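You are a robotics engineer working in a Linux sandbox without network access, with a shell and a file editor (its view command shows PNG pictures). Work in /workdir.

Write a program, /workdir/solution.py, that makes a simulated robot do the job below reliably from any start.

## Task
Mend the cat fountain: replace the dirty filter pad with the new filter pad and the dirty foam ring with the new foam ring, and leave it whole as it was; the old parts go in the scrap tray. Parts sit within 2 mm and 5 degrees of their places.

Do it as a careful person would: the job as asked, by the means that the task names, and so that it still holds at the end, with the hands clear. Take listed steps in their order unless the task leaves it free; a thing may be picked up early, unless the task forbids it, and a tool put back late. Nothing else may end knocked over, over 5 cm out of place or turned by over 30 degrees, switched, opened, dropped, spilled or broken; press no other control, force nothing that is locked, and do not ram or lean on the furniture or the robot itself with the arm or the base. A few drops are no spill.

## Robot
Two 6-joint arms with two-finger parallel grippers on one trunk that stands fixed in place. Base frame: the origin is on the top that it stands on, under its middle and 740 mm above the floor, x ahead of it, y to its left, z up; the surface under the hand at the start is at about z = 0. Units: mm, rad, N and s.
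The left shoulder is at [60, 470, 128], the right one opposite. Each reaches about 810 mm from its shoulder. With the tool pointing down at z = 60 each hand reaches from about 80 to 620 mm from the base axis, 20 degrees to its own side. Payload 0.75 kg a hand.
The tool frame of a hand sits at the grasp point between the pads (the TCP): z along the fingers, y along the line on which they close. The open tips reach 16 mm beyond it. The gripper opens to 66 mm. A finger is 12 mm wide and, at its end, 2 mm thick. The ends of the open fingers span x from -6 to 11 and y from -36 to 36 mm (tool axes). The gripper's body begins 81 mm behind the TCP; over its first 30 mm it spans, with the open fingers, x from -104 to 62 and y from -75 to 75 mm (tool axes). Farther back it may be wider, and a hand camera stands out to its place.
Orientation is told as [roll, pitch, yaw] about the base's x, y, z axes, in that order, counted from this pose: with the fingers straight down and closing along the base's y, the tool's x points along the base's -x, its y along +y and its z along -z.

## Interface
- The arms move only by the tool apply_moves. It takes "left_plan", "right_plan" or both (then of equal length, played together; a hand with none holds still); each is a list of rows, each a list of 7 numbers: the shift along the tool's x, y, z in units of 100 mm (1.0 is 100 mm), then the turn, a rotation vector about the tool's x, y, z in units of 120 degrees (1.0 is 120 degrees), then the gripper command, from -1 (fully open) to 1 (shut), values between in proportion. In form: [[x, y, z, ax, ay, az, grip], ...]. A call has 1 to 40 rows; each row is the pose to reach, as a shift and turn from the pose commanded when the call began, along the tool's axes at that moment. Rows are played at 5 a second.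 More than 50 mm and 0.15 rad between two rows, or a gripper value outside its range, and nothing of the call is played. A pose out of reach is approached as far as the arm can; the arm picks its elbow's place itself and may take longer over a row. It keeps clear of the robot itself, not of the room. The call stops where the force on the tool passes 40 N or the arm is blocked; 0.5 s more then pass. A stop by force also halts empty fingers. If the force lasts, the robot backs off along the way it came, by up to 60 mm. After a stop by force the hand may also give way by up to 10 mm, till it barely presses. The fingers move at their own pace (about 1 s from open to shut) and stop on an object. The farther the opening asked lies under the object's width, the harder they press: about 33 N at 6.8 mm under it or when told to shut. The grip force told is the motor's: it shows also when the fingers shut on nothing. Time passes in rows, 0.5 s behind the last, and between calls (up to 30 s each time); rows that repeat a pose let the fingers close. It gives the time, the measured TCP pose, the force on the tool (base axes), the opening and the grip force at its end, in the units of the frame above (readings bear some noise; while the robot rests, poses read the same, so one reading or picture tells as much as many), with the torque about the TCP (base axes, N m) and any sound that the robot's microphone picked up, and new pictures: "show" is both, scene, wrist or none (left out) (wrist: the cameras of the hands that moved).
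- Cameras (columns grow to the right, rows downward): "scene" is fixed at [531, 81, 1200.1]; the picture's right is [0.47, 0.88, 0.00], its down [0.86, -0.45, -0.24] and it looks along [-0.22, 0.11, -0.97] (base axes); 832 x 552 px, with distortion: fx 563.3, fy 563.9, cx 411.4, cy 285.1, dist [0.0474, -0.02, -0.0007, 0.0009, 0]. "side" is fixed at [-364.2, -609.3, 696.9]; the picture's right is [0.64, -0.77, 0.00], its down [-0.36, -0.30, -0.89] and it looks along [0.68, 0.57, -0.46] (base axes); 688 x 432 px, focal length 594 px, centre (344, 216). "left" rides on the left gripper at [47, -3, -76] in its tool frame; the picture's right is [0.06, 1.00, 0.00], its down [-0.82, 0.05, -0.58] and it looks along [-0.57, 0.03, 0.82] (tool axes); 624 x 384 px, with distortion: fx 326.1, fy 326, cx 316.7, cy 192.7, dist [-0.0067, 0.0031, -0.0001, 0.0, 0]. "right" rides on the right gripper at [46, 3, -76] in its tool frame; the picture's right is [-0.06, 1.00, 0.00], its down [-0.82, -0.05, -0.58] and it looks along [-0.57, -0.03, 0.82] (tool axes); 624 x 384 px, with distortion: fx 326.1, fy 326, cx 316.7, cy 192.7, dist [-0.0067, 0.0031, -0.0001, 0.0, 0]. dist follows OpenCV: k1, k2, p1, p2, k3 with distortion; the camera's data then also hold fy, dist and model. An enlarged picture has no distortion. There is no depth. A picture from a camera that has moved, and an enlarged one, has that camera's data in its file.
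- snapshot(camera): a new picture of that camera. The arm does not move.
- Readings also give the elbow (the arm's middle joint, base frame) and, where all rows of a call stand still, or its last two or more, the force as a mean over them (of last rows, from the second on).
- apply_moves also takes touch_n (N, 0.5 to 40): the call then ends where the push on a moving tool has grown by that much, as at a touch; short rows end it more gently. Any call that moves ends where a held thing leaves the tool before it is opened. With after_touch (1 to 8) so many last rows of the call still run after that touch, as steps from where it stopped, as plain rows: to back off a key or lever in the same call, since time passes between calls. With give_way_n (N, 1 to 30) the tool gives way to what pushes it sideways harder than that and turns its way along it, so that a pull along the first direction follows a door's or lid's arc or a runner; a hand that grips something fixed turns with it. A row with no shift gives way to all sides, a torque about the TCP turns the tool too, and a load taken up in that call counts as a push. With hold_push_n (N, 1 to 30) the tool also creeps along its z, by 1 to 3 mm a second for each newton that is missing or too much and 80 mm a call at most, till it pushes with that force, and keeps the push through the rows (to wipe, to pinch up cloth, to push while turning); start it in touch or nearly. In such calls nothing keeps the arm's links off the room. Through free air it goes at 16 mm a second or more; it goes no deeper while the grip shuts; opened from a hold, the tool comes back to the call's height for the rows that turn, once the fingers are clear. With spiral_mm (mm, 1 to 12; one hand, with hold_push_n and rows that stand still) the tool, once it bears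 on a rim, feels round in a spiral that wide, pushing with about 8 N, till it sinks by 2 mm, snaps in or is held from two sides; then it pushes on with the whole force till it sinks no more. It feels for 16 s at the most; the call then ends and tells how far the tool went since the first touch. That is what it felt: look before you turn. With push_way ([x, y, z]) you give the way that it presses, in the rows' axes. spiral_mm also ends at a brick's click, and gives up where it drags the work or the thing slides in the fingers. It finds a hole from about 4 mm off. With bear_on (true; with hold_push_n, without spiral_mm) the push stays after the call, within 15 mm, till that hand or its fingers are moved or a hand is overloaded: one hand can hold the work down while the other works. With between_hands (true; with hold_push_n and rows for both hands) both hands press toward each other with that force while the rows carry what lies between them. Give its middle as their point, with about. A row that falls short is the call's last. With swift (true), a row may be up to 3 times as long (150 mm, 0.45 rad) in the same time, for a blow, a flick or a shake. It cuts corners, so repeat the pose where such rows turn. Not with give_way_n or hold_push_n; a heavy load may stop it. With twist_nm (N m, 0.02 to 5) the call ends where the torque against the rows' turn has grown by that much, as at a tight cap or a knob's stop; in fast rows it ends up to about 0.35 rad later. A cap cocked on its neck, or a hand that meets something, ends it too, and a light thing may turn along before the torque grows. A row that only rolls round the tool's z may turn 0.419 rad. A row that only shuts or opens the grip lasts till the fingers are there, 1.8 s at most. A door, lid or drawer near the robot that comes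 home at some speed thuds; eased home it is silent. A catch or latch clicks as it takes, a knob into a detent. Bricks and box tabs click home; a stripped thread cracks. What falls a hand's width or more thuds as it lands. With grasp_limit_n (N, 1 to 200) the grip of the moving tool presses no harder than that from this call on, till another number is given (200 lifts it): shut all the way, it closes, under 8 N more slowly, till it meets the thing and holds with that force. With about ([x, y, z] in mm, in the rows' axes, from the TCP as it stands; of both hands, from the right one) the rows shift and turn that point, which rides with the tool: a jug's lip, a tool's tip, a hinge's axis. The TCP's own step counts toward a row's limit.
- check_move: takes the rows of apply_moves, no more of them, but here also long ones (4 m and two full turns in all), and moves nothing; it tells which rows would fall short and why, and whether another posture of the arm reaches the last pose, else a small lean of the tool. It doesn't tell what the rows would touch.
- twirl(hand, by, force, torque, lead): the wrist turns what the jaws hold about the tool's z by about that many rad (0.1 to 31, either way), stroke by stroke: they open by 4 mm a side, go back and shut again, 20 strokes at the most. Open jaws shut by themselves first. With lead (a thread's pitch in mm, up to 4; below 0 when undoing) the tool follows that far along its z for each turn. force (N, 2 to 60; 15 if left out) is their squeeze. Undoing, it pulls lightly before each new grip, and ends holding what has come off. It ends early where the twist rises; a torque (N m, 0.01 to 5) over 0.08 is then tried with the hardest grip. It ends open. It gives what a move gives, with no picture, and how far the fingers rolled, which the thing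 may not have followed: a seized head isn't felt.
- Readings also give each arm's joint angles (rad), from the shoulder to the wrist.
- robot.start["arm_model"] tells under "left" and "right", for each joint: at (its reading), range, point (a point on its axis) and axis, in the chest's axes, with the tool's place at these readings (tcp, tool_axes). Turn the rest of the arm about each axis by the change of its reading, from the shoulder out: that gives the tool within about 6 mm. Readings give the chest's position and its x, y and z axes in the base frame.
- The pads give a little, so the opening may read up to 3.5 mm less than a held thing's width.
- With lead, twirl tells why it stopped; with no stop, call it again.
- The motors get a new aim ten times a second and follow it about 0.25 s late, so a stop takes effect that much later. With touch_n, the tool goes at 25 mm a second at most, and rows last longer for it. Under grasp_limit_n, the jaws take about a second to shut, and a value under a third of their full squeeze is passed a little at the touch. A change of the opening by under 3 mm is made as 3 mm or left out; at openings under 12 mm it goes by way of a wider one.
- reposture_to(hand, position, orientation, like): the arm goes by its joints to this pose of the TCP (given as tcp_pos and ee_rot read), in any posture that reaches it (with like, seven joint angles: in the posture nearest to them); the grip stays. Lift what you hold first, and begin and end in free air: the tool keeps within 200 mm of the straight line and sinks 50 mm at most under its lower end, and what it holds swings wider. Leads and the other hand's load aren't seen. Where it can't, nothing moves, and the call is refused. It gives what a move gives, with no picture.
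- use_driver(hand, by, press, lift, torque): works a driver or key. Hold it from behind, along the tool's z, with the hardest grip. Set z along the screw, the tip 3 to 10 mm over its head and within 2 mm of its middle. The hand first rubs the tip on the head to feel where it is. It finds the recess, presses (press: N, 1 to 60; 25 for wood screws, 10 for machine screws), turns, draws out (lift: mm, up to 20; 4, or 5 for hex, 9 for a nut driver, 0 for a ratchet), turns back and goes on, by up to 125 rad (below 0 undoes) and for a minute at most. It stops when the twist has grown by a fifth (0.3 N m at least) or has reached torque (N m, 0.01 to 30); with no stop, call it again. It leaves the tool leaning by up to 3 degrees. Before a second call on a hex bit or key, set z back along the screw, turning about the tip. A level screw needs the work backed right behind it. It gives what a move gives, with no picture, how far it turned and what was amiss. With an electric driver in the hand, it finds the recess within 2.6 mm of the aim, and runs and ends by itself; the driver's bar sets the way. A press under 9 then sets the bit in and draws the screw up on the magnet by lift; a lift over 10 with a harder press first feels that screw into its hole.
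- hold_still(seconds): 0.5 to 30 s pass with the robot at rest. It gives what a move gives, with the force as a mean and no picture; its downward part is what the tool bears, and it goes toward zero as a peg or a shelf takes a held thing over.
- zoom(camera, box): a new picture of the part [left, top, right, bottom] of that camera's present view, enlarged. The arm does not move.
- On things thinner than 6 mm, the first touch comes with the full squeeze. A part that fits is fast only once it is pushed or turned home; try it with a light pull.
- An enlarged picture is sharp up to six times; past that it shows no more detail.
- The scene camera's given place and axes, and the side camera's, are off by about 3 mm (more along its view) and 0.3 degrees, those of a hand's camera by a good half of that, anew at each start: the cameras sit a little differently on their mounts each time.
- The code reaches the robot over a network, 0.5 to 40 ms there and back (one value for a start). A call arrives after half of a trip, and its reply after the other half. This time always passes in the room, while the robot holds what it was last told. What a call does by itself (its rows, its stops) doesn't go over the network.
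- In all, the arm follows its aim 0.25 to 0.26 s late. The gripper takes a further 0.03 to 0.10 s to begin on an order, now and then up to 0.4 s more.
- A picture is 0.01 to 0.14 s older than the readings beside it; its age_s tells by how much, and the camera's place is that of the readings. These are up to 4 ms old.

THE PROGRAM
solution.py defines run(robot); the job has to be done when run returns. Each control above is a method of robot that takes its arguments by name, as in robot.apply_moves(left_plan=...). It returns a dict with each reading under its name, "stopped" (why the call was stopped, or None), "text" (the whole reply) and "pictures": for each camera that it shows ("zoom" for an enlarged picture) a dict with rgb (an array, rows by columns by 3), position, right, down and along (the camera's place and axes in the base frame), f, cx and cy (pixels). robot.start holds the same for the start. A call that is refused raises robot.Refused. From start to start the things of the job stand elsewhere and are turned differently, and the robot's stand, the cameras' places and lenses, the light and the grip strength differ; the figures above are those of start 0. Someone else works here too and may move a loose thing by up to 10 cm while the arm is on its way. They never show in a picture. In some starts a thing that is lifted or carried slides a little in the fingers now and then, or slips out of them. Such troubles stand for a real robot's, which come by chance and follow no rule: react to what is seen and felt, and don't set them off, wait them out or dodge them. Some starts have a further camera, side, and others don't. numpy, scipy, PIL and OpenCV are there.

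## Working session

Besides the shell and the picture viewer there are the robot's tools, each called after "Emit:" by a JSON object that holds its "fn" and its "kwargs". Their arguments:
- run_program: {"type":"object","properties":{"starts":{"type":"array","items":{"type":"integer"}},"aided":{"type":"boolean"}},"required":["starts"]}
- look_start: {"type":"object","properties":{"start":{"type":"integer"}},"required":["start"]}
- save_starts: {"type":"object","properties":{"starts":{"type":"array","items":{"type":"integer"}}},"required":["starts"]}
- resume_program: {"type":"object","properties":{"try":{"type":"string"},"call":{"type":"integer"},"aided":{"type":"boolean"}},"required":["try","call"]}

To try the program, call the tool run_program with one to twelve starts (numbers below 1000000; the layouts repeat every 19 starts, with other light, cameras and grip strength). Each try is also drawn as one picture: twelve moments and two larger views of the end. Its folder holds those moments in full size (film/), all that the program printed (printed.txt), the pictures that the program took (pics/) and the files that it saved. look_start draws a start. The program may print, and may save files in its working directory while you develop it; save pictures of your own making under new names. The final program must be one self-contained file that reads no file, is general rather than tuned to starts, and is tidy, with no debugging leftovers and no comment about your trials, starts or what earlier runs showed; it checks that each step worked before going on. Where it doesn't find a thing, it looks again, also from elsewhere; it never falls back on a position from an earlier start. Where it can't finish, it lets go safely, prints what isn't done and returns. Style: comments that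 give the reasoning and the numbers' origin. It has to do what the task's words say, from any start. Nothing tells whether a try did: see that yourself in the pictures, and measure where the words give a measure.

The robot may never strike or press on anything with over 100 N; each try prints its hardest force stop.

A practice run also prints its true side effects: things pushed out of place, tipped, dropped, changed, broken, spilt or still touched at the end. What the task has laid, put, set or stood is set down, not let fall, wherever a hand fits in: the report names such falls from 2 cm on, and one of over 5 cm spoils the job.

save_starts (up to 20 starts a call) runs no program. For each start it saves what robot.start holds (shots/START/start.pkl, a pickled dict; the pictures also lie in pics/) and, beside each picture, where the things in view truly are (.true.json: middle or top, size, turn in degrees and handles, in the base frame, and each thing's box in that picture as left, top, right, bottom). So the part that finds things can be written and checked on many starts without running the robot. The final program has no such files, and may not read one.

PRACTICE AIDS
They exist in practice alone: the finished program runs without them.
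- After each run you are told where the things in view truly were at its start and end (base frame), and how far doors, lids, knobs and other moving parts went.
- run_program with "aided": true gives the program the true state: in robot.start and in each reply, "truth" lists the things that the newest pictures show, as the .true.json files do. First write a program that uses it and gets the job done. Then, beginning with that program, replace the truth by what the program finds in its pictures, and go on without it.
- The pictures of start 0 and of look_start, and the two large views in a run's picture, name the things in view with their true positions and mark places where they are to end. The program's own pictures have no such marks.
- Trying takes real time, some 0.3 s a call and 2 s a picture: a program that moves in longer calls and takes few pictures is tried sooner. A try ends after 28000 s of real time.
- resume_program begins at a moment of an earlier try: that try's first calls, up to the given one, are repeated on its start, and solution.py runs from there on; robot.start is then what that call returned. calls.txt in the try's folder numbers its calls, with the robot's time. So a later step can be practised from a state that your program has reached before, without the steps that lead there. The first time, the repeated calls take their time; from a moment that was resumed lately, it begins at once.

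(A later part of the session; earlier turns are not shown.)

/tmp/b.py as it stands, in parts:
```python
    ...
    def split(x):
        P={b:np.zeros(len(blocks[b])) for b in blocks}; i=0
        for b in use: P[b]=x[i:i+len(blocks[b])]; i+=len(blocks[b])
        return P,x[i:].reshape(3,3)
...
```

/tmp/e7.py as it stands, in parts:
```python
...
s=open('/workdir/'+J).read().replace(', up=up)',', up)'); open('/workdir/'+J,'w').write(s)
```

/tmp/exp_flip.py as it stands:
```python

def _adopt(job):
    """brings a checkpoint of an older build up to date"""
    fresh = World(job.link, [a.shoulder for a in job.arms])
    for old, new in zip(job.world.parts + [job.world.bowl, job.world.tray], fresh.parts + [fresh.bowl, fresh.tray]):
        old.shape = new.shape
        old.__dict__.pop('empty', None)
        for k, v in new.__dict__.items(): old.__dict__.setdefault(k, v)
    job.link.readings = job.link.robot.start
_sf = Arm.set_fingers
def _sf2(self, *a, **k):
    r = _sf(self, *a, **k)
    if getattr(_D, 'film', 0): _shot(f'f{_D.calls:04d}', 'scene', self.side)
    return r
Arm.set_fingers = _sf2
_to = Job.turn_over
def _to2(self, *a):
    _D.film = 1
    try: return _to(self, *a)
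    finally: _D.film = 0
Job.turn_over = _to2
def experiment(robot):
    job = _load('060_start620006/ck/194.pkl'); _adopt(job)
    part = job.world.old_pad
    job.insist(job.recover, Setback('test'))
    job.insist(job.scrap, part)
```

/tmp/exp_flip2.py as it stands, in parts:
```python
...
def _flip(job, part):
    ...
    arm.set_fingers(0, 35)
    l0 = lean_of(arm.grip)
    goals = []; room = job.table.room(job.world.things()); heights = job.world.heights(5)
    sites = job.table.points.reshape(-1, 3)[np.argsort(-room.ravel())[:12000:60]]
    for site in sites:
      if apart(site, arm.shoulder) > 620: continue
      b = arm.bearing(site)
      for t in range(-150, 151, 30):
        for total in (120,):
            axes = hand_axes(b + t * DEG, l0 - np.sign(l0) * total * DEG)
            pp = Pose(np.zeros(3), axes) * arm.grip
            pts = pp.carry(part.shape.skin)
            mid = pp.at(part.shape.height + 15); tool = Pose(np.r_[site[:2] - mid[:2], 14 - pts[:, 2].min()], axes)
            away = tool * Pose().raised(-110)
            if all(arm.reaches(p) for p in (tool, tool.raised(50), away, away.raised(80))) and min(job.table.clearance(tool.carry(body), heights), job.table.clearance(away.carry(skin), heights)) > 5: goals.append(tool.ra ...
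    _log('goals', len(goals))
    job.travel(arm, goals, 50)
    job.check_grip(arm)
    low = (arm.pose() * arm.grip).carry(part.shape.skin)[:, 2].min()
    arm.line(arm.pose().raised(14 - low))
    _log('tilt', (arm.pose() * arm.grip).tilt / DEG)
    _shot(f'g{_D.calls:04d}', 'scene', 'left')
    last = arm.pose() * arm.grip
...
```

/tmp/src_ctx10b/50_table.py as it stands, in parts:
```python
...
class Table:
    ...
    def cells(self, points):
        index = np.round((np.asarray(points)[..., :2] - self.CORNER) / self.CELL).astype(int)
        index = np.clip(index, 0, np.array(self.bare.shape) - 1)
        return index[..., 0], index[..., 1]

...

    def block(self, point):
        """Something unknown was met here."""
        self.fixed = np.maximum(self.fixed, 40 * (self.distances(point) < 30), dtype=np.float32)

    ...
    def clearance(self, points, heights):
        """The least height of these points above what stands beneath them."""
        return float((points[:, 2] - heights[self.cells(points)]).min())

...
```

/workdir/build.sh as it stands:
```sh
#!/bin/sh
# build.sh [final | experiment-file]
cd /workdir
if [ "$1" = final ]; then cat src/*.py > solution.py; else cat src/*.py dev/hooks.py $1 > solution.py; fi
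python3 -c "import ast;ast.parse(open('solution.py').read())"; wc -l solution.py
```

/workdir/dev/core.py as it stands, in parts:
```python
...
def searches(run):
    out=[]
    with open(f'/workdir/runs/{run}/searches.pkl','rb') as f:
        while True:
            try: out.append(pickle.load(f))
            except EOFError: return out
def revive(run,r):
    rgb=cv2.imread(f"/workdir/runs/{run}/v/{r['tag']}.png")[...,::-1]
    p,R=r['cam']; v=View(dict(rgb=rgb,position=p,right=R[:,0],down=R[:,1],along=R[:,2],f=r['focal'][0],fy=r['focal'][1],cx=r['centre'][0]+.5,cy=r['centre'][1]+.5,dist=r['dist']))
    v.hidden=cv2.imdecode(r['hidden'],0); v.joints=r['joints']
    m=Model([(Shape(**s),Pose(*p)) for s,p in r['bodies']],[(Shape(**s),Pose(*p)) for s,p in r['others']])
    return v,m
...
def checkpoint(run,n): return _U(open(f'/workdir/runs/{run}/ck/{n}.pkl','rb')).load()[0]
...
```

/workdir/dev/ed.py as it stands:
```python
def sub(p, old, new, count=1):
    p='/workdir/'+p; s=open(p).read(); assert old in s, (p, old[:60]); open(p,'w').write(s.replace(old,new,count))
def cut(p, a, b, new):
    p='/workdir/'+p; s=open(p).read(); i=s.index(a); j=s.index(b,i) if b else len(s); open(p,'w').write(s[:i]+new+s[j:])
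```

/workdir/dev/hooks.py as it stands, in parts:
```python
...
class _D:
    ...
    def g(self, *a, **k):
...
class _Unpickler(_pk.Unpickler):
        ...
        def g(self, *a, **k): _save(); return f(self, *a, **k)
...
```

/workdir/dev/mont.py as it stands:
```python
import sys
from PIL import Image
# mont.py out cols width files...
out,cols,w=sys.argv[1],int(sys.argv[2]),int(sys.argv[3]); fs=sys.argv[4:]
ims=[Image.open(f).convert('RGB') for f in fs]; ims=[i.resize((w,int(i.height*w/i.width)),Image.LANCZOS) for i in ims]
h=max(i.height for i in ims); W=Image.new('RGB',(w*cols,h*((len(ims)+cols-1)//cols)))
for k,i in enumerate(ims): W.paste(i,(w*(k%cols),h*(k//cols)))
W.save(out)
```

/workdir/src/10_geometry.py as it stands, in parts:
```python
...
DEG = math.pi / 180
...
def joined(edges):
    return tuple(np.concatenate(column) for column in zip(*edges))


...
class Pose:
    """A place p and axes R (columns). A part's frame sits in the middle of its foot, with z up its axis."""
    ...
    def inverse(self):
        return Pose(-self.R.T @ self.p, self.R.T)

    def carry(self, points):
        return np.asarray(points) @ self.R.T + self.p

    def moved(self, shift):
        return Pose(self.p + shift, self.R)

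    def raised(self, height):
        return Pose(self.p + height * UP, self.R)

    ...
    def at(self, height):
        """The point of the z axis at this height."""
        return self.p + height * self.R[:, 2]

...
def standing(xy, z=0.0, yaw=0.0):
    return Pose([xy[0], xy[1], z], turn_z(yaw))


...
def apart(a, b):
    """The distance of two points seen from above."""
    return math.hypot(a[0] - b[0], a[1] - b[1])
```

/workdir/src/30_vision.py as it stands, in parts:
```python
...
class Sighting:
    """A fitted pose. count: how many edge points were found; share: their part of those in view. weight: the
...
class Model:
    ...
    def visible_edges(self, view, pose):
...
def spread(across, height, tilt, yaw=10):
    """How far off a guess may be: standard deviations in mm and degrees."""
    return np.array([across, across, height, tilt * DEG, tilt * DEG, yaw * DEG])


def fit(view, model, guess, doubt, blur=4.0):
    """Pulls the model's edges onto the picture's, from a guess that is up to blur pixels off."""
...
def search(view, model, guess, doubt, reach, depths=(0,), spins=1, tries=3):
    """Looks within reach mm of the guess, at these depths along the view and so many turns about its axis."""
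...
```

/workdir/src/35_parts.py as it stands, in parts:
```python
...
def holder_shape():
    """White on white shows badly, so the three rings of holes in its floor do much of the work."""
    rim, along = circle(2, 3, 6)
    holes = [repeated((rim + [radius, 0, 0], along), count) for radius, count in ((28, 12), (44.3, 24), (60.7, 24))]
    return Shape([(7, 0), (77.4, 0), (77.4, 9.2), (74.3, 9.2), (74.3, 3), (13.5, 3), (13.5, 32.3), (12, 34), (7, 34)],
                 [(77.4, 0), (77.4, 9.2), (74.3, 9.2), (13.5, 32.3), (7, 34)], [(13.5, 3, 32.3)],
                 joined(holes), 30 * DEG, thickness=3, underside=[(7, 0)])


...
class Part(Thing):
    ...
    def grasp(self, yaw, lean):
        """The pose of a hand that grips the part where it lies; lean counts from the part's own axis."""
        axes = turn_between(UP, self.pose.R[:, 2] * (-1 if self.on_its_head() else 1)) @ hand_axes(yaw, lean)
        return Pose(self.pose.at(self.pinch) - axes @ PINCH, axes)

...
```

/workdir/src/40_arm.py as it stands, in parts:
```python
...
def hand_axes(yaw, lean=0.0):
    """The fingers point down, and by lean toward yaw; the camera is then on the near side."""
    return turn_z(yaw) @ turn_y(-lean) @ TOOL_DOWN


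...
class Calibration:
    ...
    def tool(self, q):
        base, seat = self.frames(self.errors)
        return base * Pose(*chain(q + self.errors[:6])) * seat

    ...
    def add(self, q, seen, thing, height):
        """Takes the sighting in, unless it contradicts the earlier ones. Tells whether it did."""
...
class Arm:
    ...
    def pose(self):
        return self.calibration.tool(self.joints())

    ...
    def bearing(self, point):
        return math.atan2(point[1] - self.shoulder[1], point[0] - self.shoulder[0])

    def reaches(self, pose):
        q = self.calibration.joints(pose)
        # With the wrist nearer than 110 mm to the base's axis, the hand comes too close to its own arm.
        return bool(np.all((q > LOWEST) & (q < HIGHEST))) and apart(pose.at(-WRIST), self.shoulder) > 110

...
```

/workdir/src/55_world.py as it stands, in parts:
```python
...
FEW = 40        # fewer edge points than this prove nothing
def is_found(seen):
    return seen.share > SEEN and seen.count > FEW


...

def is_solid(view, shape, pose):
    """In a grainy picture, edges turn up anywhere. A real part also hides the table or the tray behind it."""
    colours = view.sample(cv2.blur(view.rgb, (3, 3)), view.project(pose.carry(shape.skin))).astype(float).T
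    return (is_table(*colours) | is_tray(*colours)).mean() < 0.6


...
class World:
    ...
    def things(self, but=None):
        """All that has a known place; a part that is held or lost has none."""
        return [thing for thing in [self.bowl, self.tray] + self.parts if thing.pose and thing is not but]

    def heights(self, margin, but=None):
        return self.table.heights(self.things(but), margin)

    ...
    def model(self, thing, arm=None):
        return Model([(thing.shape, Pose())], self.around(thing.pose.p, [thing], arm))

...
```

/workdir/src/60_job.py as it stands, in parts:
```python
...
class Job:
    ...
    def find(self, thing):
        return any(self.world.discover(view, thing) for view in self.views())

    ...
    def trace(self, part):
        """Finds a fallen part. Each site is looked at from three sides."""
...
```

```bash
cd /workdir; sed -i 's/for total in (120,):/for total in (113,):/; s/away.raised(80)/away.raised(40)/' /tmp/exp_flip2.py; cat > /tmp/t.py <<'EOF'
import os; os.chdir('/workdir'); exec(open('dev/core.py').read())
job = checkpoint('068_start620003', 427); arm = job.left; part = job.world.holder
part.pose = standing(np.array([331,350.,0]),0,0); g = part.grasp(0, 45*DEG); grip = g.inverse()*part.pose; part.pose=None
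skin = arm.skin(50); body = skin[skin[:, 2] < -20]
room = job.table.room(job.world.things()); heights = job.world.heights(5)
sites = job.table.points.reshape(-1, 3)[np.argsort(-room.ravel())[:12000:60]]
from collections import Counter
c = Counter()
for site in sites:
  if apart(site, arm.shoulder) > 620: continue
  for t in range(-150,151,30):
    axes = hand_axes(arm.bearing(site) + t*DEG, (45-113)*DEG); pp = Pose(np.zeros(3), axes)*grip; pts = pp.carry(part.shape.skin)
    mid = pp.at(part.shape.height + 15); tool = Pose(np.r_[site[:2] - mid[:2], 14 - pts[:, 2].min()], axes); away = tool * Pose().raised(-110)
    k = tuple(arm.reaches(p) for p in (tool, tool.raised(50), away, away.raised(40)))+(job.table.clearance(tool.carry(body), heights)>5, job.table.clearance(away.carry(skin), heights)>5)
    c[k]+=1
    if all(k): print(site, t, room[job.table.cells(site)])
print(c.most_common(8))
EOF
python3 /tmp/t.py | tail -12
```

```text
[110. 785.   0.] 90 55.999992
[110. 785.   0.] 120 55.999992
[110. 785.   0.] 150 55.999992
[525. 785.   0.] -150 55.0
[525. 785.   0.] -120 55.0
[590. 785.   0.] -150 55.0
[405. 445.   0.] -150 55.0
[405. 445.   0.] -120 55.0
[405. 445.   0.] 90 55.0
[-80. 350.   0.] 60 55.0
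[-80. 350.   0.] 90 55.0
[((True, True, True, True, True, True), 161), ((True, True, True, True, False, False), 144), ((False, False, False, False, False, False), 135), ((True, True, True, True, False, True), 119), ((False, False, False, False, True, True), 95), ((True, True, True, True, True, False), 63), ((True, True, False, False, False, False), 53), ((False, False, False, False, True, False), 29)]
```

```bash
cd /workdir; (cat /tmp/exp_flip2.py; echo "_CK, _WHAT = '068_start620003/ck/427.pkl', ['holder', 'new_pad']") > /tmp/x.py; ./build.sh /tmp/x.py
```

```text
2334 solution.py
```

Emit:
{"fn": "resume_program", "kwargs": {"try": "068_start620003", "call": 427, "aided": true}}

```text
start 620003: the program ran to its end; ended at 1174 s after 330 calls; force stops 0; side effects: none; picture: runs/072_start620003/film.png
truly, at the start (base frame, mm): cat fountain bowl middle [185.0, 95.0, 69.0], turned -90.0 degrees; foam ring middle [213.0, 261.0, 13.0], turned -168.0 degrees; filter pad middle [283.0, 533.0, 11.0], turned 51.0 degrees; steel dome middle [185.0, 95.0, 98.0], turned -90.0 degrees; flower spout middle [185.0, 95.0, 139.0], turned -90.0 degrees; scrap tray top [390.0, -120.0, 4.0], turned -90.0 degrees; leaflet middle [540.0, 243.0, 133.0], turned -91.0 degrees
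truly, at the end (base frame, mm): cat fountain bowl middle [185.0, 95.0, 69.0], turned -90.0 degrees; foam ring middle [213.0, 261.0, 13.0], turned -168.0 degrees; pump cage middle [185.0, 95.0, 37.0], turned -90.0 degrees; filter holder middle [466.0, 675.0, 17.0], turned 105.0 degrees; filter pad middle [283.0, 533.0, 11.0], turned 51.0 degrees; steel dome middle [209.0, 687.0, 24.0], turned -60.0 degrees; flower spout middle [331.0, 140.0, 17.0], turned -40.0 degrees; dirty filter pad middle [389.0, -160.0, 15.0], turned -136.0 degrees; scrap tray top [390.0, -120.0, 4.0], turned -90.0 degrees; leaflet middle [547.0, 242.0, 133.0], turned -92.0 degrees
<run_path>.DeadEnd: the left arm has no way there
calls 757 time 1174 cpu 1642
```

```bash
cd /workdir; dev/lg 072 485 900 'search|SYNC|GAUGE|SUPPORT|along|add True| rest |locate|sight |rim_grips|rise|take_over|check_grip left|set_fingers .66|put_down|review|= 0.00|discover|set_aside|!! [rts]|= True|lower|lift' | cut -c1-150 | head -60
```

```text
486 set_fingers (0, 15.0) -> 26.3 gf15.2
488 = grip pinch[-1.74 0.18 -0.72] axis[-40.22 0.2 -40.8] true[330. 350. 41.] foot24.0 tilt0 yaw-45.0
489 set_fingers (0, 35) -> 25.9 gf25.8
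489 goals 176
493 = grip pinch[-1.53 -0.04 -1.1] axis[-40.36 -0.15 -40.67] true[499. 698. 130.] foot22.0 tilt113 yaw129.0
494 tilt 112.38383659783823
498 TRUTH filter holder [509. 715. 47.] 120.0 -> [466. 675. 17.] 105.0 tilt 179
499 TRUTH filter holder [466. 675. 17.] 105.0 -> [465. 676. 18.] 105.0 tilt 175
500 TRUTH filter holder [465. 676. 18.] 105.0 -> [463. 676. 19.] 105.0 tilt 171
500 insist . test
502 TRUTH filter holder [463. 676. 19.] 105.0 -> [464. 675. 18.] 105.0 tilt 173
502 recover test
503 TRUTH filter holder [464. 675. 18.] 105.0 -> [466. 675. 17.] 105.0 tilt 180
503 trace filter holder
520 trace (v012,v013,v014) filter holder [487.17 691.65] 84.18
520 turn_over filter holder
524 = False <H[610.81 701.47 58.66] lean40.9 yaw81> true[466. 675. 17.] foot0.0 tilt180 yaw105.0
524 = False <H[610.81 701.47 58.66] lean40.9 yaw81> true[466. 675. 17.] foot0.0 tilt180 yaw105.0
524 find filter holder
532 = False <H[610.81 701.47 58.66] lean40.9 yaw81> true[466. 675. 17.] foot0.0 tilt180 yaw105.0
536 = False <H[610.81 701.47 58.66] lean40.9 yaw81> true[466. 675. 17.] foot0.0 tilt180 yaw105.0
540 = False <H[610.81 701.47 58.66] lean40.9 yaw81> true[466. 675. 17.] foot0.0 tilt180 yaw105.0
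544 = False <H[610.81 701.47 58.66] lean40.9 yaw81> true[466. 675. 17.] foot0.0 tilt180 yaw105.0
548 = False <H[610.81 701.47 58.66] lean40.9 yaw81> true[466. 675. 17.] foot0.0 tilt180 yaw105.0
555 = False <H[610.81 701.47 58.66] lean40.9 yaw81> true[466. 675. 17.] foot0.0 tilt180 yaw105.0
559 = False <H[610.81 701.47 58.66] lean40.9 yaw81> true[466. 675. 17.] foot0.0 tilt180 yaw105.0
563 = False <H[610.81 701.47 58.66] lean40.9 yaw81> true[466. 675. 17.] foot0.0 tilt180 yaw105.0
567 = False <H[610.81 701.47 58.66] lean40.9 yaw81> true[466. 675. 17.] foot0.0 tilt180 yaw105.0
574 = False <H[610.81 701.47 58.66] lean40.9 yaw81> true[466. 675. 17.] foot0.0 tilt180 yaw105.0
578 = False <H[610.81 701.47 58.66] lean40.9 yaw81> true[466. 675. 17.] foot0.0 tilt180 yaw105.0
582 = False <H[610.81 701.47 58.66] lean40.9 yaw81> true[466. 675. 17.] foot0.0 tilt180 yaw105.0
584 recover the filter holder is not to be seen
584 trace filter holder
601 trace (v033,v034,v035) filter holder [487.23 691.83] 84.18
601 = False None true[466. 675. 17.] foot0.0 tilt180 yaw105.0
614 trace (v036,v037,v038) filter holder [610.81 701.47 58.66] 130
616 recover test
616 insist . filter holder
616 park filter holder
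616 fetch left filter holder
616 pick left filter holder .
620 = False <[713.47 733.24 161.98] tilt29.1 yaw-90.4> true[466. 675. 17.] foot0.0 tilt180 yaw105.0
620 = False <[713.47 733.24 161.98] tilt29.1 yaw-90.4> true[466. 675. 17.] foot0.0 tilt180 yaw105.0
620 find filter holder
628 = False <[713.47 733.24 161.98] tilt29.1 yaw-90.4> true[466. 675. 17.] foot0.0 tilt180 yaw105.0
632 = False <[713.47 733.24 161.98] tilt29.1 yaw-90.4> true[466. 675. 17.] foot0.0 tilt180 yaw105.0
636 = False <[713.47 733.24 161.98] tilt29.1 yaw-90.4> true[466. 675. 17.] foot0.0 tilt180 yaw105.0
640 = False <[713.47 733.24 161.98] tilt29.1 yaw-90.4> true[466. 675. 17.] foot0.0 tilt180 yaw105.0
644 = False <[713.47 733.24 161.98] tilt29.1 yaw-90.4> true[466. 675. 17.] foot0.0 tilt180 yaw105.0
651 = False <[713.47 733.24 161.98] tilt29.1 yaw-90.4> true[466. 675. 17.] foot0.0 tilt180 yaw105.0
655 = False <[713.47 733.24 161.98] tilt29.1 yaw-90.4> true[466. 675. 17.] foot0.0 tilt180 yaw105.0
659 = False <[713.47 733.24 161.98] tilt29.1 yaw-90.4> true[466. 675. 17.] foot0.0 tilt180 yaw105.0
663 = False <[713.47 733.24 161.98] tilt29.1 yaw-90.4> true[466. 675. 17.] foot0.0 tilt180 yaw105.0
671 set_fingers (49.0,) -> 49.0 gf0.1
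672 !! pick NoWay the left arm has no way there
672 !! fetch NoWay the left arm has no way there
672 !! park NoWay the left arm has no way there
674 recover the left arm has no way there
677 park filter holder
677 fetch left filter holder
```

```bash
cd /workdir; dev/lg 072 519 521 'search|GAUGE' | cut -c1-150 | head -30; dev/lg 072 600 616 'search|GAUGE|along|SYNC' | cut -c1-150 | head -20; python3 dev/mont.py /tmp/m.png 3 600 runs/072*/v/v012.png runs/072*/v/v013.png runs/072*/v/v014.png
```

```text
519 along <H[446.24 720.42 165.59] lean0.0 yaw-33> off[0.68 -0.33 -0.68] [-0.19 0.09 -0.13] F[-8.3 -5.6 -1.3] w65.9
520 trace (v012,v013,v014) filter holder [487.17 691.65] 84.18
520 SUPPORT [<H[610.81 701.47 58.66] lean40.9 yaw-69> share0.78 n678]
520 SUPPORT [<H[463.28 811.45 43.83] lean50.3 yaw158> share0.17 n164]
520 SUPPORT [<H[518.23 859.17 -13.39] lean50.2 yaw150> share0.22 n0]
520 = True <H[610.81 701.47 58.66] lean40.9 yaw81> true[466. 675. 17.] foot0.0 tilt180 yaw105.0
520 turn_over filter holder
520 rim_grips left filter holder
520 rim_grips right filter holder
520 take_over left filter holder
520 rest right
520 locate left filter holder
521 SYNC [1.11 1.39 -0.99] [0.13 -0.02 0.12] 30.8
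601 trace (v033,v034,v035) filter holder [487.23 691.83] 84.18
601 SUPPORT [<H[625.63 703.12 47.4] lean41.4 yaw-26> share0.40 n336]
601 SUPPORT [<H[499.69 819.37 37.68] lean46.0 yaw108> share0.15 n159]
601 SUPPORT [<H[513.7 815.44 41.41] lean46.4 yaw118> share0.13 n150]
601 SUPPORT [<H[462.72 808.48 46.62] lean50.2 yaw175> share0.16 n158]
601 = False None true[466. 675. 17.] foot0.0 tilt180 yaw105.0
601 rest right
602 set_fingers (66.0,) -> 65.9 gf0.1
614 trace (v036,v037,v038) filter holder [610.81 701.47 58.66] 130
614 SUPPORT [<[624.06 674.59 211.75] tilt29.0 yaw53.7> share0.75 n442]
614 SUPPORT [<[584.99 693.01 230.85] tilt30.0 yaw48.7> share0.02 n0]
614 SUPPORT [<[692.38 740.7 173.66] tilt29.1 yaw10.1> share0.73 n568]
614 SUPPORT [<[713.47 733.24 161.98] tilt29.1 yaw29.6> share0.72 n614]
614 SUPPORT [<[664.08 638.16 190.] tilt29.8 yaw94.8> share0.63 n356]
614 SUPPORT [<[469.29 684.15 50.1] tilt23.9 yaw17.3> share0.31 n186]
614 SUPPORT [<[651.27 673.06 30.1] tilt58.1 yaw-6.7> share0.59 n679]
614 SUPPORT [<H[601.34 846.7 2.96] lean55.7 yaw163> share0.33 n305]
614 = True <[713.47 733.24 161.98] tilt29.1 yaw-90.4> true[466. 675. 17.] foot0.0 tilt180 yaw105.0
616 recover test
616 rise left
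```

View /tmp/m.png

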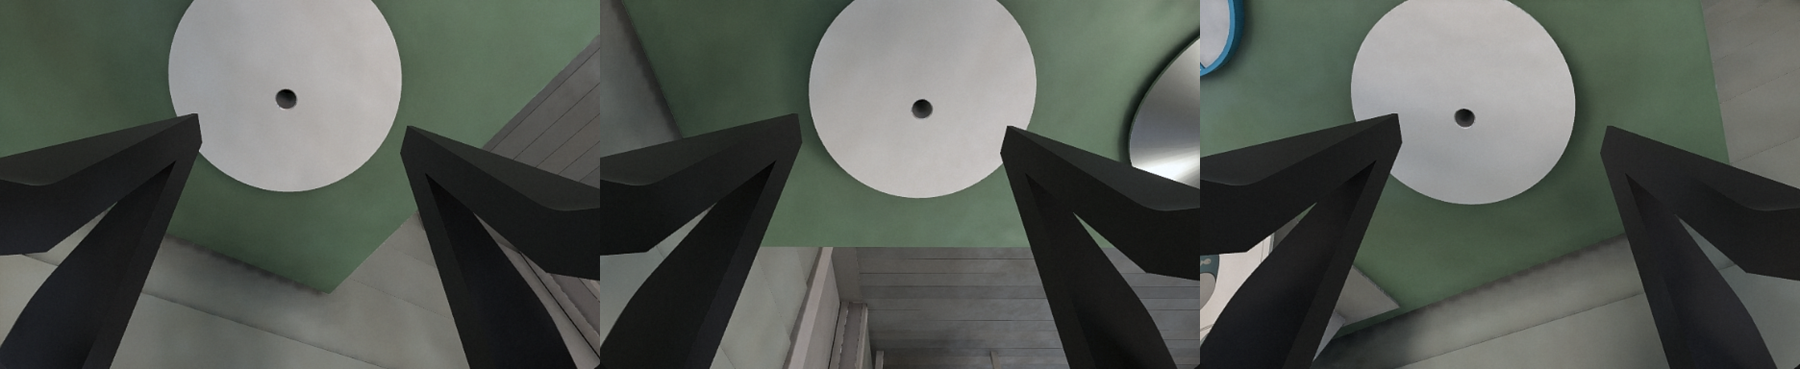

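```bash
cd /workdir; grep -n "class Shape" -A118 src/30_vision.py
```

```text
101:class Shape:
102-    """A turned body. outline: its section as (radius, height) corners. circles: the edges that show well, as
103-    (radius, height), or as (radius, height, rounding) for the outer (+) or inner (-) contour of a rounded lip.
104-    walls: (radius, from, to) of cylinders whose flanks show. marks: further edges as (points, tangents), which
105-    come round again after a turn by period, and lie lower by thickness when seen from below. underside: further
106-    circles that show from below."""
107-
108-    def __init__(self, outline=(), circles=(), walls=(), marks=None, period=None, thickness=0.0, underside=()):
109-        self.outline = list(outline)
110-        self.faces = list(zip(self.outline, self.outline[1:] + self.outline[:1]))
111-        self.circles, self.walls, self.marks, self.period = list(circles), list(walls), marks, period
112-        self.thickness, self.underside = thickness, list(underside)
113-        self.radius = max((r for r, _ in outline), default=0)
114-        self.height = max((z for _, z in outline), default=0)
115-        self.skin = np.concatenate([np.zeros((0, 3))] + [         # points all over it, 4 mm apart
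116-            circle(r, z, math.ceil(r * math.pi / 2) + 1)[0] for a, b in self.faces
117-            for r, z in np.linspace(a, b, math.ceil(math.dist(a, b) / 4), endpoint=False)])
118-
119-    def edges(self, eye):
120-        """Points and tangents of the edges as seen from eye (all in the shape's frame)."""
121-        edges = [] if self.marks is None else [(self.marks[0] - (eye[2] < 0) * self.thickness * UP, self.marks[1])]
122-        for radius, z, *rounding in self.circles + (self.underside if eye[2] < 0 else []):
123-            points, tangents = circle(radius, z, int(np.clip(3 * radius, 24, 150)))
124-            if rounding:
125-                across = np.cross(tangents, eye - points)
126-                points += rounding[0] * across / np.linalg.norm(across, axis=1, keepdims=True)
127-            edges.append((points, tangents))
128-        aside = math.hypot(eye[0], eye[1])
129-        for radius, low, high in self.walls:
130-            if aside > 1.5 * radius:
131-                for side in (1, -1):
132-                    flank = (radius + 0.02) * heading(math.atan2(eye[1], eye[0]) + side * math.acos(radius / aside))
133-                    edges.append(segment(flank + low * UP, flank + high * UP, int((high - low) / 2)))
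134-        return joined(edges)
135-
136-    def hides(self, points, eye):
137-        """Which points have this body between them and the eye (all in the shape's frame)."""
138-        way = eye - points
139-        way = way / np.linalg.norm(way, axis=1, keepdims=True)
140-        hidden = np.zeros(len(points), bool)
141-        pp, pw, ww = [(a[:, :2] * b[:, :2]).sum(1) for a, b in ((points, points), (points, way), (way, way))]
142-        with np.errstate(all="ignore"):
143-            for (r0, z0), (r1, z1) in self.faces:       # t > 0.8 mm: an edge is not hidden by its own faces
144-                if z0 == z1:
145-                    t = (z0 - points[:, 2]) / way[:, 2]
146-                    radius = np.sqrt(pp + 2 * t * pw + t * t * ww)
147-                    hidden |= (t > 0.8) & (radius > min(r0, r1)) & (radius < max(r0, r1))
148-                elif r0 or r1:
149-                    slope = (r1 - r0) / (z1 - z0)
150-                    radius, growth = r0 + slope * (points[:, 2] - z0), slope * way[:, 2]
151-                    a, b, c = ww - growth ** 2, pw - radius * growth, pp - radius ** 2
152-                    root = np.sqrt(b * b - a * c)
153-                    for t in ((-b - root) / a, (-b + root) / a):
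154-                        z = points[:, 2] + t * way[:, 2]
155-                        hidden |= (t > 0.8) & (z > min(z0, z1)) & (z < max(z0, z1))
156-        return hidden
157-
158-
159-class Squeezed(Shape):
160-    """A soft body, pressed along its y axis to this part of its width."""
161-
162-    def __init__(self, shape, part):
163-        super().__init__(shape.outline, shape.circles, shape.walls)
164-        self.scale = np.array([1, part, 1])
165-
166-    def edges(self, eye):
167-        points, tangents = super().edges(eye / self.scale)
168-        return points * self.scale, tangents * self.scale
169-
170-    def hides(self, points, eye):
171-        return super().hides(points / self.scale, eye / self.scale)
172-
173-
174-class Sighting:
175-    """A fitted pose. count: how many edge points were found; share: their part of those in view. weight: the
176-    inverse covariance of (shift, turn) about the pose, in base axes."""
177-
178-    def __init__(self, pose, share=0.0, count=0, weight=None):
179-        self.pose, self.share, self.count, self.weight = pose, share, count, weight
180-
181-    @property
182-    def merit(self):
183-        return self.share ** 2 * self.count
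184-
185-
186-class Model:
187-    """What is looked for: a rigid group of (shape, pose in the group), and the (shape, pose) that may hide it."""
188-
189-    def __init__(self, bodies, others=()):
190-        self.bodies, self.others = list(bodies), list(others)
191-        self.period = max(shape.period or 0 for shape, _ in self.bodies)
192-        self.middle = float(np.mean([place.p[2] + shape.height / 2 for shape, place in self.bodies]))
193-
194-    def visible_edges(self, view, pose):
195-        edges = []
196-        for shape, place in self.bodies:
197-            points, tangents = shape.edges((pose * place).inverse().carry(view.camera.p))
198-            edges.append((place.carry(points), tangents @ place.R.T))
199-        points, tangents = joined(edges)
200-        keep = view.shows(view.project(pose.carry(points)))
201-        for shape, place in [(shape, pose * place) for shape, place in self.bodies] + self.others:
202-            back = place.inverse()
203-            keep[keep] = ~shape.hides(back.carry(pose.carry(points[keep])), back.carry(view.camera.p))
204-        return points[keep], tangents[keep]
205-
206-
207-def pixels_and_normals(view, pose, points, tangents):
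208-    pixels = view.project(pose.carry(points))
209-    along = view.project(pose.carry(points + 0.1 * tangents)) - pixels
210-    along /= np.linalg.norm(along, axis=-1, keepdims=True) + 1e-9
211-    return pixels, np.stack([along[..., 1], -along[..., 0]], -1)
212-
213-
214-def edge_score(view, pixels, normals):
215-    """How well the picture's edges lie along each set of pixels (the last but one axis), 0 to 1."""
216-    kind = np.round(np.arctan2(normals[..., 1], normals[..., 0]) / (math.pi / 8)).astype(int) % 8
217-    column = np.clip(np.round(pixels[..., 0]), 0, view.width - 1).astype(int)
218-    row = np.clip(np.round(pixels[..., 1]), 0, view.height - 1).astype(int)
219-    return view.edge_maps()[kind, row, column].mean(-1)
```

```bash
cd /workdir; cat > /tmp/e.py <<'EOF'
import sys; sys.path.insert(0,'dev')
from ed import *
sub('src/35_parts.py', "joined(holes), 30 * DEG, thickness=3, underside=[(7, 0)])", "joined(holes), 30 * DEG, underside=[(7, 0)])", 1)
sub('src/35_parts.py', '''so the three rings of holes in its floor do much of the work."""''', '''so the three rings of holes in its floor do much of the work. They show only from
    above."""''', 1)
sub('src/50_table.py', '''    def block(self, point):''', '''    def bears(self, point):
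        """The point lies over the top, as far as the scene camera has shown that."""
        outline = cv2.convexHull(self.points[self.open][:, :2].astype(np.float32))
        return cv2.pointPolygonTest(outline, (float(point[0]), float(point[1])), True) > -20

    def block(self, point):''', 1)
EOF
python3 /tmp/e.py; cat > /tmp/t.py <<'EOF'
import os; os.chdir('/workdir'); exec(open('dev/core.py').read())
import re
for run in ['072_start620003','060_start620001','060_start620002','060_start620004','060_start620005','060_start620006']:
  n = max(int(os.path.basename(f)[:-4]) for f in glob.glob(f'runs/{run}/ck/*.pkl'))
  job = checkpoint(run, n); t = job.table
  for m in (t.open, t.bare):
    h = cv2.convexHull(t.points[m][:, :2].astype(np.float32))
    print(run, cv2.approxPolyDP(h, 15, True).reshape(-1,2).astype(int).tolist())
EOF
python3 /tmp/t.py
```

```text
072_start620003 [[665, 840], [295, 845], [-145, 620], [-145, 300], [-30, -395], [160, -555], [365, -565], [670, -540]]
072_start620003 [[660, 845], [-145, 835], [-145, 300], [-30, -395], [160, -555], [365, -565], [670, -540]]
060_start620001 [[620, 715], [-110, 730], [-195, 320], [-190, -550], [620, -545]]
060_start620001 [[615, 845], [-175, 845], [-190, -550], [620, -545]]
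060_start620002 [[585, -425], [715, -315], [755, 40], [710, 845], [-95, 845], [-95, 135], [45, -45]]
060_start620002 [[585, -425], [715, -315], [755, 40], [710, 845], [-95, 845], [-100, 145], [-55, 35], [280, -475]]
060_start620004 [[715, -545], [755, 75], [725, 850], [680, 860], [-95, 595], [-100, -315], [-80, -410], [280, -625], [365, -635]]
060_start620004 [[715, -545], [755, 40], [720, 860], [-90, 850], [-100, -315], [-80, -410], [280, -625], [365, -635]]
060_start620005 [[710, 735], [-100, 695], [-95, -400], [150, -545], [420, -555], [720, -525]]
060_start620005 [[705, 850], [-100, 835], [-95, -400], [150, -545], [420, -555], [720, -525]]
060_start620006 [[705, 850], [420, 850], [-100, 695], [-100, -405], [150, -550], [455, -560], [715, -535]]
060_start620006 [[705, 850], [-95, 835], [-100, -405], [150, -550], [455, -560], [715, -535]]
```

```bash
cd /workdir; cat dev/replay.py | head -40; grep -l "trace (v" runs/0[4-7]*/log.txt | tr '\n' ' '; nproc
```

```text
# offline replay of sightings from the saved pictures of a try without hooks
exec(open('/workdir/dev/core.py').read())
class FakeRobot:
    class Refused(Exception): pass
    def __init__(s,start): s.start=start
def pic(run,name):
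    d=json.load(open(f'/workdir/runs/{run}/pics/{name}.json')); d['rgb']=np.array(Image.open(f'/workdir/runs/{run}/pics/{name}.png').convert('RGB')); return d
class Feed:
    def __init__(s,job,run):
        s.job,s.run,s.queue=job,run,[]; s.mounts={a.side:a.mount for a in job.arms}
        job.link.readings=dict(job.link.readings); job.link.call=s.call
    def at(s,name,width=66.):
        side=name.split('_')[1]; d=pic(s.run,name); s.queue.append(d)
        if side in s.mounts:
            t=View(d).camera*s.mounts[side].inverse(); r=s.job.link.readings
            r[side+'_tcp_pos']=t.p; r[side+'_ee_rot']=Rotation.from_matrix(t.R@TOOL_DOWN).as_euler('xyz'); r[side+'_width']=width
    def call(s,control,**k):
        return {'pictures':{k['camera'] if control=='snapshot' else 'zoom':s.queue.pop(0)}}
runs/040_start20/log.txt runs/040_start21/log.txt runs/040_start22/log.txt runs/040_start23/log.txt runs/040_start24/log.txt runs/040_start25/log.txt runs/040_start26/log.txt runs/040_start27/log.txt runs/042_start1053/log.txt runs/042_start1055/log.txt runs/043_start69944/log.txt runs/043_start70555/log.txt runs/043_start92777/log.txt runs/050_start325670/log.txt runs/050_start5023/log.txt runs/050_start5085/log.txt runs/050_start5089/log.txt runs/052_start600003/log.txt runs/056_start5085/log.txt runs/057_start610011/log.txt runs/057_start610012/log.txt runs/060_start620002/log.txt runs/060_start620006/log.txt runs/061_start620006/log.txt runs/062_start620006/log.txt runs/064_start620003/log.txt runs/065_start620003/log.txt runs/066_start620003/log.txt runs/067_start620003/log.txt runs/068_start620003/log.txt runs/072_start620003/log.txt 2
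```

```bash
cd /workdir; cat > /tmp/t.py <<'EOF'
import os,re,sys; os.chdir('/workdir'); exec(open('dev/core.py').read())
_support = support
def support(views, model, pose):
    r = _support(views, model, pose)
    if is_found(r):
        n = [_support(views, model, pose.moved(d)).share for d in ([3,3,0],[-3,3,0])]
        k = (tuple(np.round(pose.p/6)), round(pose.tilt/DEG/10))
        if k not in SEENK: print(f'    cand {pose.p.round()} tilt{pose.tilt/DEG:.0f} share{r.share:.2f} n{r.count} null {n[0]:.2f} {n[1]:.2f}', flush=True)
        SEENK.add(k)
    return r
for run in sys.argv[1:]:
    L = open(f'runs/{run}/log.txt').read().splitlines(); S = {r['tag']: r for r in searches(run)}
    cks = sorted(int(os.path.basename(f)[:-4]) for f in glob.glob(f'runs/{run}/ck/*.pkl')); done = 0
    for i, l in enumerate(L):
        m = re.search(r'^ *(\d+).*trace \((v[^)]*)\) (.*?) \[([^\]]*)\] ([\d.]+)', l)
        if not m or done >= (3 if run[:3]=='072' else 1): continue
        done += 1
        call = int(m[1]); job = checkpoint(run, max(c for c in cks if c <= call)); w = job.world
        fresh = World(None, [a.shoulder for a in job.arms])
        for old, new in zip(w.parts + [w.bowl, w.tray], fresh.parts + [fresh.bowl, fresh.tray]):
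            old.shape = new.shape; old.__dict__.pop('empty', None)
            for k, v in new.__dict__.items(): old.__dict__.setdefault(k, v)
        tags = m[2].split(',')
        if not all(t in S for t in tags): continue
        part = [p for p in w.parts if p.name == m[3]][0]
        res = next(x for x in L[i+1:] if re.search(r'= (True|False)', x))
        print(run, call, part.name, res[res.find('true'):], flush=True); SEENK = set()
        part.lost_at = part.lost_at or Pose(); part.pose = None
        ok = w.trace([revive(run, S[t])[0] for t in tags], part, np.array(m[4].split(), float), float(m[5]))
        print('  ->', ok, part.pose and (part.pose.p.round(), round(part.pose.tilt/DEG)), flush=True)
EOF
(OMP_NUM_THREADS=1 timeout 560 python3 /tmp/t.py 072_start620003 066_start620003 > /tmp/o1.txt 2>&1 &  OMP_NUM_THREADS=1 timeout 560 python3 /tmp/t.py 057_start610011 057_start610012 060_start620002 056_start5085 052_start600003 050_start325670 050_start5023 050_start5089 043_start69944 043_start70555 043_start92777 042_start1053 042_start1055 > /tmp/o2.txt 2>&1; wait); cut -c1-130 /tmp/o1.txt /tmp/o2.txt | head -70
```

```text
072_start620003 520 filter holder true[466. 675.  17.] foot0.0 tilt180 yaw105.0
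    cand [469. 676.  34.] tilt180 share0.99 n417 null 0.27 0.18
  -> True (array([469., 676.,  34.]), 180)
072_start620003 601 filter holder true[466. 675.  17.] foot0.0 tilt180 yaw105.0
057_start610011 460 new foam ring true[342. 351.  13.] foot0.0 tilt0 yaw112.0
    cand [336. 352.   0.] tilt0 share0.97 n585 null 0.34 0.35
  -> True (array([336., 352.,   0.]), 0)
057_start610012 383 pump cage true[274. 127.  37.] foot12.0 tilt0 yaw-92.0
    cand [277. 128.  12.] tilt0 share0.84 n579 null 0.36 0.38
  -> True (array([277., 128.,  12.]), 0)
060_start620002 204 dirty filter pad true[193. 215.  78.] foot67.0 tilt0 yaw-79.0
    cand [191. 216.  68.] tilt0 share0.89 n1482 null 0.56 0.47
  -> True (array([191., 216.,  68.]), 0)
056_start5085 698 filter holder true[307. 482.  22.] foot-1.0 tilt4 yaw-26.0
    cand [313. 475.   5.] tilt4 share0.97 n2063 null 0.39 0.39
  -> True (array([313., 475.,   5.]), 4)
052_start600003 568 filter holder true[275. 653.  22.] foot-1.0 tilt3 yaw-10.0
    cand [267. 654.   5.] tilt4 share0.97 n2105 null 0.43 0.40
  -> True (array([267., 654.,   5.]), 4)
050_start325670 144 steel dome true[182. 144.  98.] foot74.0 tilt0 yaw-118.0
    cand [181. 147.  74.] tilt0 share0.91 n630 null 0.28 0.26
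  -> True (array([181., 147.,  74.]), 0)
050_start5023 623 new filter pad true[224. 339.  11.] foot0.0 tilt0 yaw-122.0
    cand [226. 340.  -0.] tilt0 share0.95 n1650 null 0.48 0.46
  -> True (array([226., 340.,  -0.]), 0)
050_start5089 146 steel dome true[184. 147.  98.] foot74.0 tilt0 yaw-130.0
    cand [185. 148.  74.] tilt0 share0.89 n625 null 0.27 0.23
  -> True (array([185., 148.,  74.]), 0)
043_start69944 506 pump cage true[288. 186.  61.] foot27.0 tilt19 yaw-112.0
    cand [276. 191.  36.] tilt19 share0.83 n548 null 0.34 0.40
  -> True (array([276., 191.,  36.]), 19)
043_start70555 634 new filter pad true[343. 328.  27.] foot-8.0 tilt15 yaw-77.0
    cand [336. 333.  18.] tilt15 share0.95 n1515 null 0.46 0.34
  -> True (array([336., 333.,  18.]), 15)
043_start92777 193 dirty filter pad true[204. 159.  78.] foot67.0 tilt0 yaw-117.0
    cand [200. 160.  68.] tilt0 share0.91 n1444 null 0.48 0.53
  -> True (array([200., 160.,  68.]), 0)
042_start1053 194 dirty filter pad true[197. 168.  78.] foot67.0 tilt0 yaw-73.0
    cand [194. 169.  68.] tilt0 share0.93 n1525 null 0.56 0.47
    cand [194. 169.  71.] tilt2 share0.61 n992 null 0.52 0.54
  -> True (array([194., 169.,  68.]), 0)
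042_start1055 345 pump cage true[182. 144.  37.] foot12.0 tilt0 yaw-119.0
  -> False None
```

```bash
cd /workdir; grep -A40 "trace (v" runs/042_start1055/log.txt | grep -E "trace \(v|= (True|False)" | head -3 | cut -c1-150; sed -i "s/        done += 1/        done += 1\n        if run[:3]=='072' and done != 3: continue/; s/        part.lost_at = part.lost_at or/        part.falls = lambda: [(0,), (12, 24, 36)]\n        part.lost_at = part.lost_at or/" /tmp/t.py; time timeout 500 python3 /tmp/t.py 072_start620003 2>&1 | cut -c1-130 | head -20
```

```text
 345  472.8    23s         trace (v064,v065,v066) pump cage [190.91 532.46] 50.86
 358  521.7    80s         trace (v067,v068,v069) pump cage [187.27 139.84  47.36] 130
 358  521.7    84s         = True <[187.03 139.45  11.09] tilt0.2 yaw32.8> true[182. 144.  37.] foot12.0 tilt0 yaw-119.0
072_start620003 614 filter holder true[466. 675.  17.] foot0.0 tilt180 yaw105.0
  -> False None
real	2m45.563s
user	2m43.381s
sys	0m0.639s
```

```bash
cd /workdir; cat > /tmp/t2.py <<'EOF'
import os,re,sys; os.chdir('/workdir'); exec(open('dev/core.py').read())
run='072_start620003'; S = searches(run); B = {r['tag']: r for r in S}
for tags in (['v012','v013','v014'], ['v036','v037','v038']):
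    views = [revive(run, B[t])[0] for t in tags]
    rs = sorted([r for r in S if r['tag'] in tags and r['share'] > 0.6], key=lambda r: -r['share']**2*r['count'])[:7]
    for r in rs:
        m = revive(run, r)[1]; p = Pose(*r['pose']); s = support(views, m, p)
        print(tags[0], p.p.round(), round(r['share'],2), 'support', round(s.share,2), s.count, 'null', round(support(views, m, p.moved([3,3,0])).share,2))
EOF
python3 /tmp/t2.py
```

```text
v012 [511. 792.  53.] 0.85 support 0.4 0 null 0.05
v012 [526. 796.  63.] 0.78 support 0.32 429 null 0.09
v012 [456. 801.  56.] 0.84 support 0.36 419 null 0.1
v012 [598. 708.  70.] 0.68 support 0.33 273 null 0.31
v012 [463. 801.  57.] 0.77 support 0.13 121 null 0.19
v012 [463. 800.  58.] 0.77 support 0.46 345 null 0.09
v012 [517. 798.  59.] 0.77 support 0.15 130 null 0.17
v036 [665. 709. 189.] 0.96 support 0.77 539 null 0.79
v036 [653. 690. 196.] 0.99 support 0.74 0 null 0.8
v036 [726. 761. 154.] 0.94 support 0.78 993 null 0.8
v036 [707. 739. 166.] 0.9 support 0.71 575 null 0.72
v036 [706. 739. 166.] 0.9 support 0.71 574 null 0.72
v036 [719. 758. 159.] 0.9 support 1.4 549 null 0.65
v036 [726. 761. 150.] 0.92 support 0.53 830 null 0.56
```

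```bash
cd /workdir; cat > /tmp/e.py <<'EOF'
import sys; sys.path.insert(0,'dev')
from ed import *
cut('src/50_table.py', '    def bears(self, point):', '    def block(self, point):', '')
cut('src/55_world.py', 'def support(views, model, pose):', 'def is_solid(', '''def support(views, model, pose):
    """How well all these pictures together bear the pose out. A look-alike fits from one side only. The wall's grain
    fits just as well 4 mm aside, where a real part loses a third of its edges or more."""
    shown = sum(len(model.visible_edges(view, pose)[0]) for view in views)
    found, aside = [[fit(view, model, there, spread(0.5, 0.5, 0.5, 1), 0.8).count for view in views]
                    for there in (pose, pose.moved([3, 3, 0]))]
    proven = sorted(found)[-2] > FEW / 2 and sum(aside) < 0.8 * sum(found)
    return Sighting(pose, sum(found) / max(shown, 1), sum(found) if proven else 0)


''')
EOF
python3 /tmp/e.py; grep -n "def block" -B4 src/50_table.py; (cat /tmp/exp_flip2.py; echo "_CK, _WHAT = '072_start620003/ck/500.pkl', ['holder', 'new_pad']") > /tmp/x.py; ./build.sh /tmp/x.py
```

```text
64-        under = cv2.dilate(under, disc(4)) > 0
65-        self.bare |= under
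66-        self.open |= under
67-
68:    def block(self, point):
2338 solution.py
```

Emit:
{"fn": "resume_program", "kwargs": {"try": "072_start620003", "call": 500, "aided": true}}

```text
start 620003: the program ran to its end; ended at 899 s after 101 calls; force stops 0; side effects: none; picture: runs/073_start620003/film.png
truly, at the start (base frame, mm): cat fountain bowl middle [185.0, 95.0, 69.0], turned -90.0 degrees; foam ring middle [213.0, 261.0, 13.0], turned -168.0 degrees; filter pad middle [283.0, 533.0, 11.0], turned 51.0 degrees; steel dome middle [185.0, 95.0, 98.0], turned -90.0 degrees; flower spout middle [185.0, 95.0, 139.0], turned -90.0 degrees; scrap tray top [390.0, -120.0, 4.0], turned -90.0 degrees; leaflet middle [540.0, 243.0, 133.0], turned -91.0 degrees
truly, at the end (base frame, mm): cat fountain bowl middle [185.0, 95.0, 69.0], turned -90.0 degrees; foam ring middle [213.0, 261.0, 13.0], turned -168.0 degrees; pump cage middle [185.0, 95.0, 37.0], turned -90.0 degrees; filter holder middle [448.0, 635.0, 17.0], turned -89.0 degrees; filter pad middle [285.0, 534.0, 11.0], turned 53.0 degrees; steel dome middle [209.0, 687.0, 24.0], turned -60.0 degrees; flower spout middle [331.0, 140.0, 17.0], turned -40.0 degrees; dirty filter pad middle [389.0, -160.0, 15.0], turned -136.0 degrees; scrap tray top [390.0, -120.0, 4.0], turned -90.0 degrees; leaflet middle [547.0, 242.0, 133.0], turned -92.0 degrees
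 arm was stopped: stopped in row 7 (left hand): the held thing left the tool; the commanded pose is now the measured one
calls 601 time 899 cpu 312
```

```bash
cd /workdir; dev/lg 073 500 900 'search|SYNC|GAUGE|SUPPORT|along|add True| rest |locate|sight |rim_grips|rise|take_over|check_grip left|set_fingers .66|put_down|review|= 0.00|discover|set_aside|!! [rts]|= True|= False|lift' | cut -c1-150 | head -70
```

```text
500 insist . test
502 TRUTH filter holder [463. 676. 19.] 105.0 -> [465. 675. 18.] 105.0 tilt 177
502 recover test
503 trace filter holder
520 trace (v002,v003,v004) filter holder [486.91 691.63] 84.18
520 turn_over filter holder
525 set_fingers (40.0,) -> 38.9 gf0.1
532 lower left <H[404.86 706.42 30.24] lean50.2 yaw67> [-0.71 0.3 0.64]
540 set_fingers (0, 15.0) -> 23.4 gf12.9
545 set_fingers (0, 15.0) -> 5.8 gf14.2
547 = grip pinch[0. 18.8 67.4] axis[0. 57.3 0.] true[431. 690. 88.] foot-11.0 tilt125 yaw90.0
553 set_fingers (0, 15.0) -> 5.4 gf13.4
555 = grip pinch[0. 18.8 67.4] axis[0. 57.3 0.] true[512. 679. 119.] foot87.0 tilt8 yaw-90.0
555 lower left <H[458.94 629.57 55.14] lean70.0 yaw-56>
564 let_go left <[515. 670. 0.] tilt0.0 yaw132.5> 45
568 TRUTH filter holder [510. 670. 28.] -88.0 -> [447. 633. 24.] -88.0 tilt 5
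569 TRUTH filter holder [447. 633. 24.] -88.0 -> [448. 635. 19.] -89.0 tilt 1
570 TRUTH filter holder [448. 635. 19.] -89.0 -> [448. 635. 17.] -89.0 tilt 0
578 insist . filter holder
578 park filter holder
578 pick left new filter pad
583 set_fingers (64.0,) -> 65.9 gf0.1
585 can_follow REJECT left hand would fall short: row 8 (row 8: the arm would meet the robot's body; short by 21.0 mm and 0.0 rad; no clear posture re
586 can_follow REJECT left hand would fall short: row 8 (row 8: the arm would meet the robot's body; short by 21.0 mm and 0.0 rad; no clear posture re
587 can_follow REJECT left hand would fall short: row 8 (row 8: the arm would meet the robot's body; short by 21.0 mm and 0.0 rad; no clear posture re
588 can_follow REJECT left hand would fall short: row 8 (row 8: the arm would meet the robot's body; short by 21.0 mm and 0.0 rad; no clear posture re
592 lower left <H[282.53 534.27 24.92] lean45.0 yaw-14> [0. 0. 1.]
600 set_fingers (0, 15.0) -> 40.3 gf14.9
601 STOPPED stopped in row 7 (left hand): the held thing left the tool; the commanded pose is now the measured one
601 !! pick Setback the left arm was stopped: stopped in row 7 (left hand): the held thing left the tool; the commanded pose is now the measured one
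601 Traceback (most recent call last):
```

```bash
cd /workdir; ./build.sh /tmp/exp_flip.py; awk 'length>120 {print FILENAME": "FNR}' src/*.py
```

```text
2296 solution.py
```

Emit:
{"fn": "resume_program", "kwargs": {"try": "060_start620006", "call": 194, "aided": true}}

```text
start 620006: the program ran to its end; ended at 479 s after 126 calls; force stops 0; side effects: none; picture: runs/074_start620006/film.png
truly, at the start (base frame, mm): cat fountain bowl middle [273.0, 128.0, 69.0], turned -93.0 degrees; foam ring middle [364.0, 323.0, 13.0], turned 156.0 degrees; filter pad middle [301.0, 555.0, 11.0], turned 76.0 degrees; steel dome middle [273.0, 128.0, 98.0], turned -93.0 degrees; flower spout middle [273.0, 128.0, 139.0], turned -93.0 degrees; scrap tray top [440.0, -120.0, 4.0], turned -90.0 degrees; leaflet middle [604.0, 230.0, 133.0], turned -90.0 degrees
truly, at the end (base frame, mm): cat fountain bowl middle [273.0, 128.0, 69.0], turned -93.0 degrees; foam ring middle [364.0, 323.0, 13.0], turned 156.0 degrees; filter holder middle [273.0, 128.0, 81.0], turned -93.0 degrees; filter pad middle [301.0, 555.0, 11.0], turned 76.0 degrees; steel dome middle [502.0, 589.0, 24.0], turned -7.0 degrees; flower spout middle [125.0, 169.0, 17.0], turned 163.0 degrees; dirty filter pad middle [434.0, -154.0, 15.0], turned 44.0 degrees; scrap tray top [440.0, -120.0, 4.0], turned -90.0 degrees; scrap tray middle [440.0, -120.0, 15.0], turned -90.0 degrees; leaflet middle [604.0, 230.0, 133.0], turned -90.0 degrees
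calls 320 time 479 cpu 324
```

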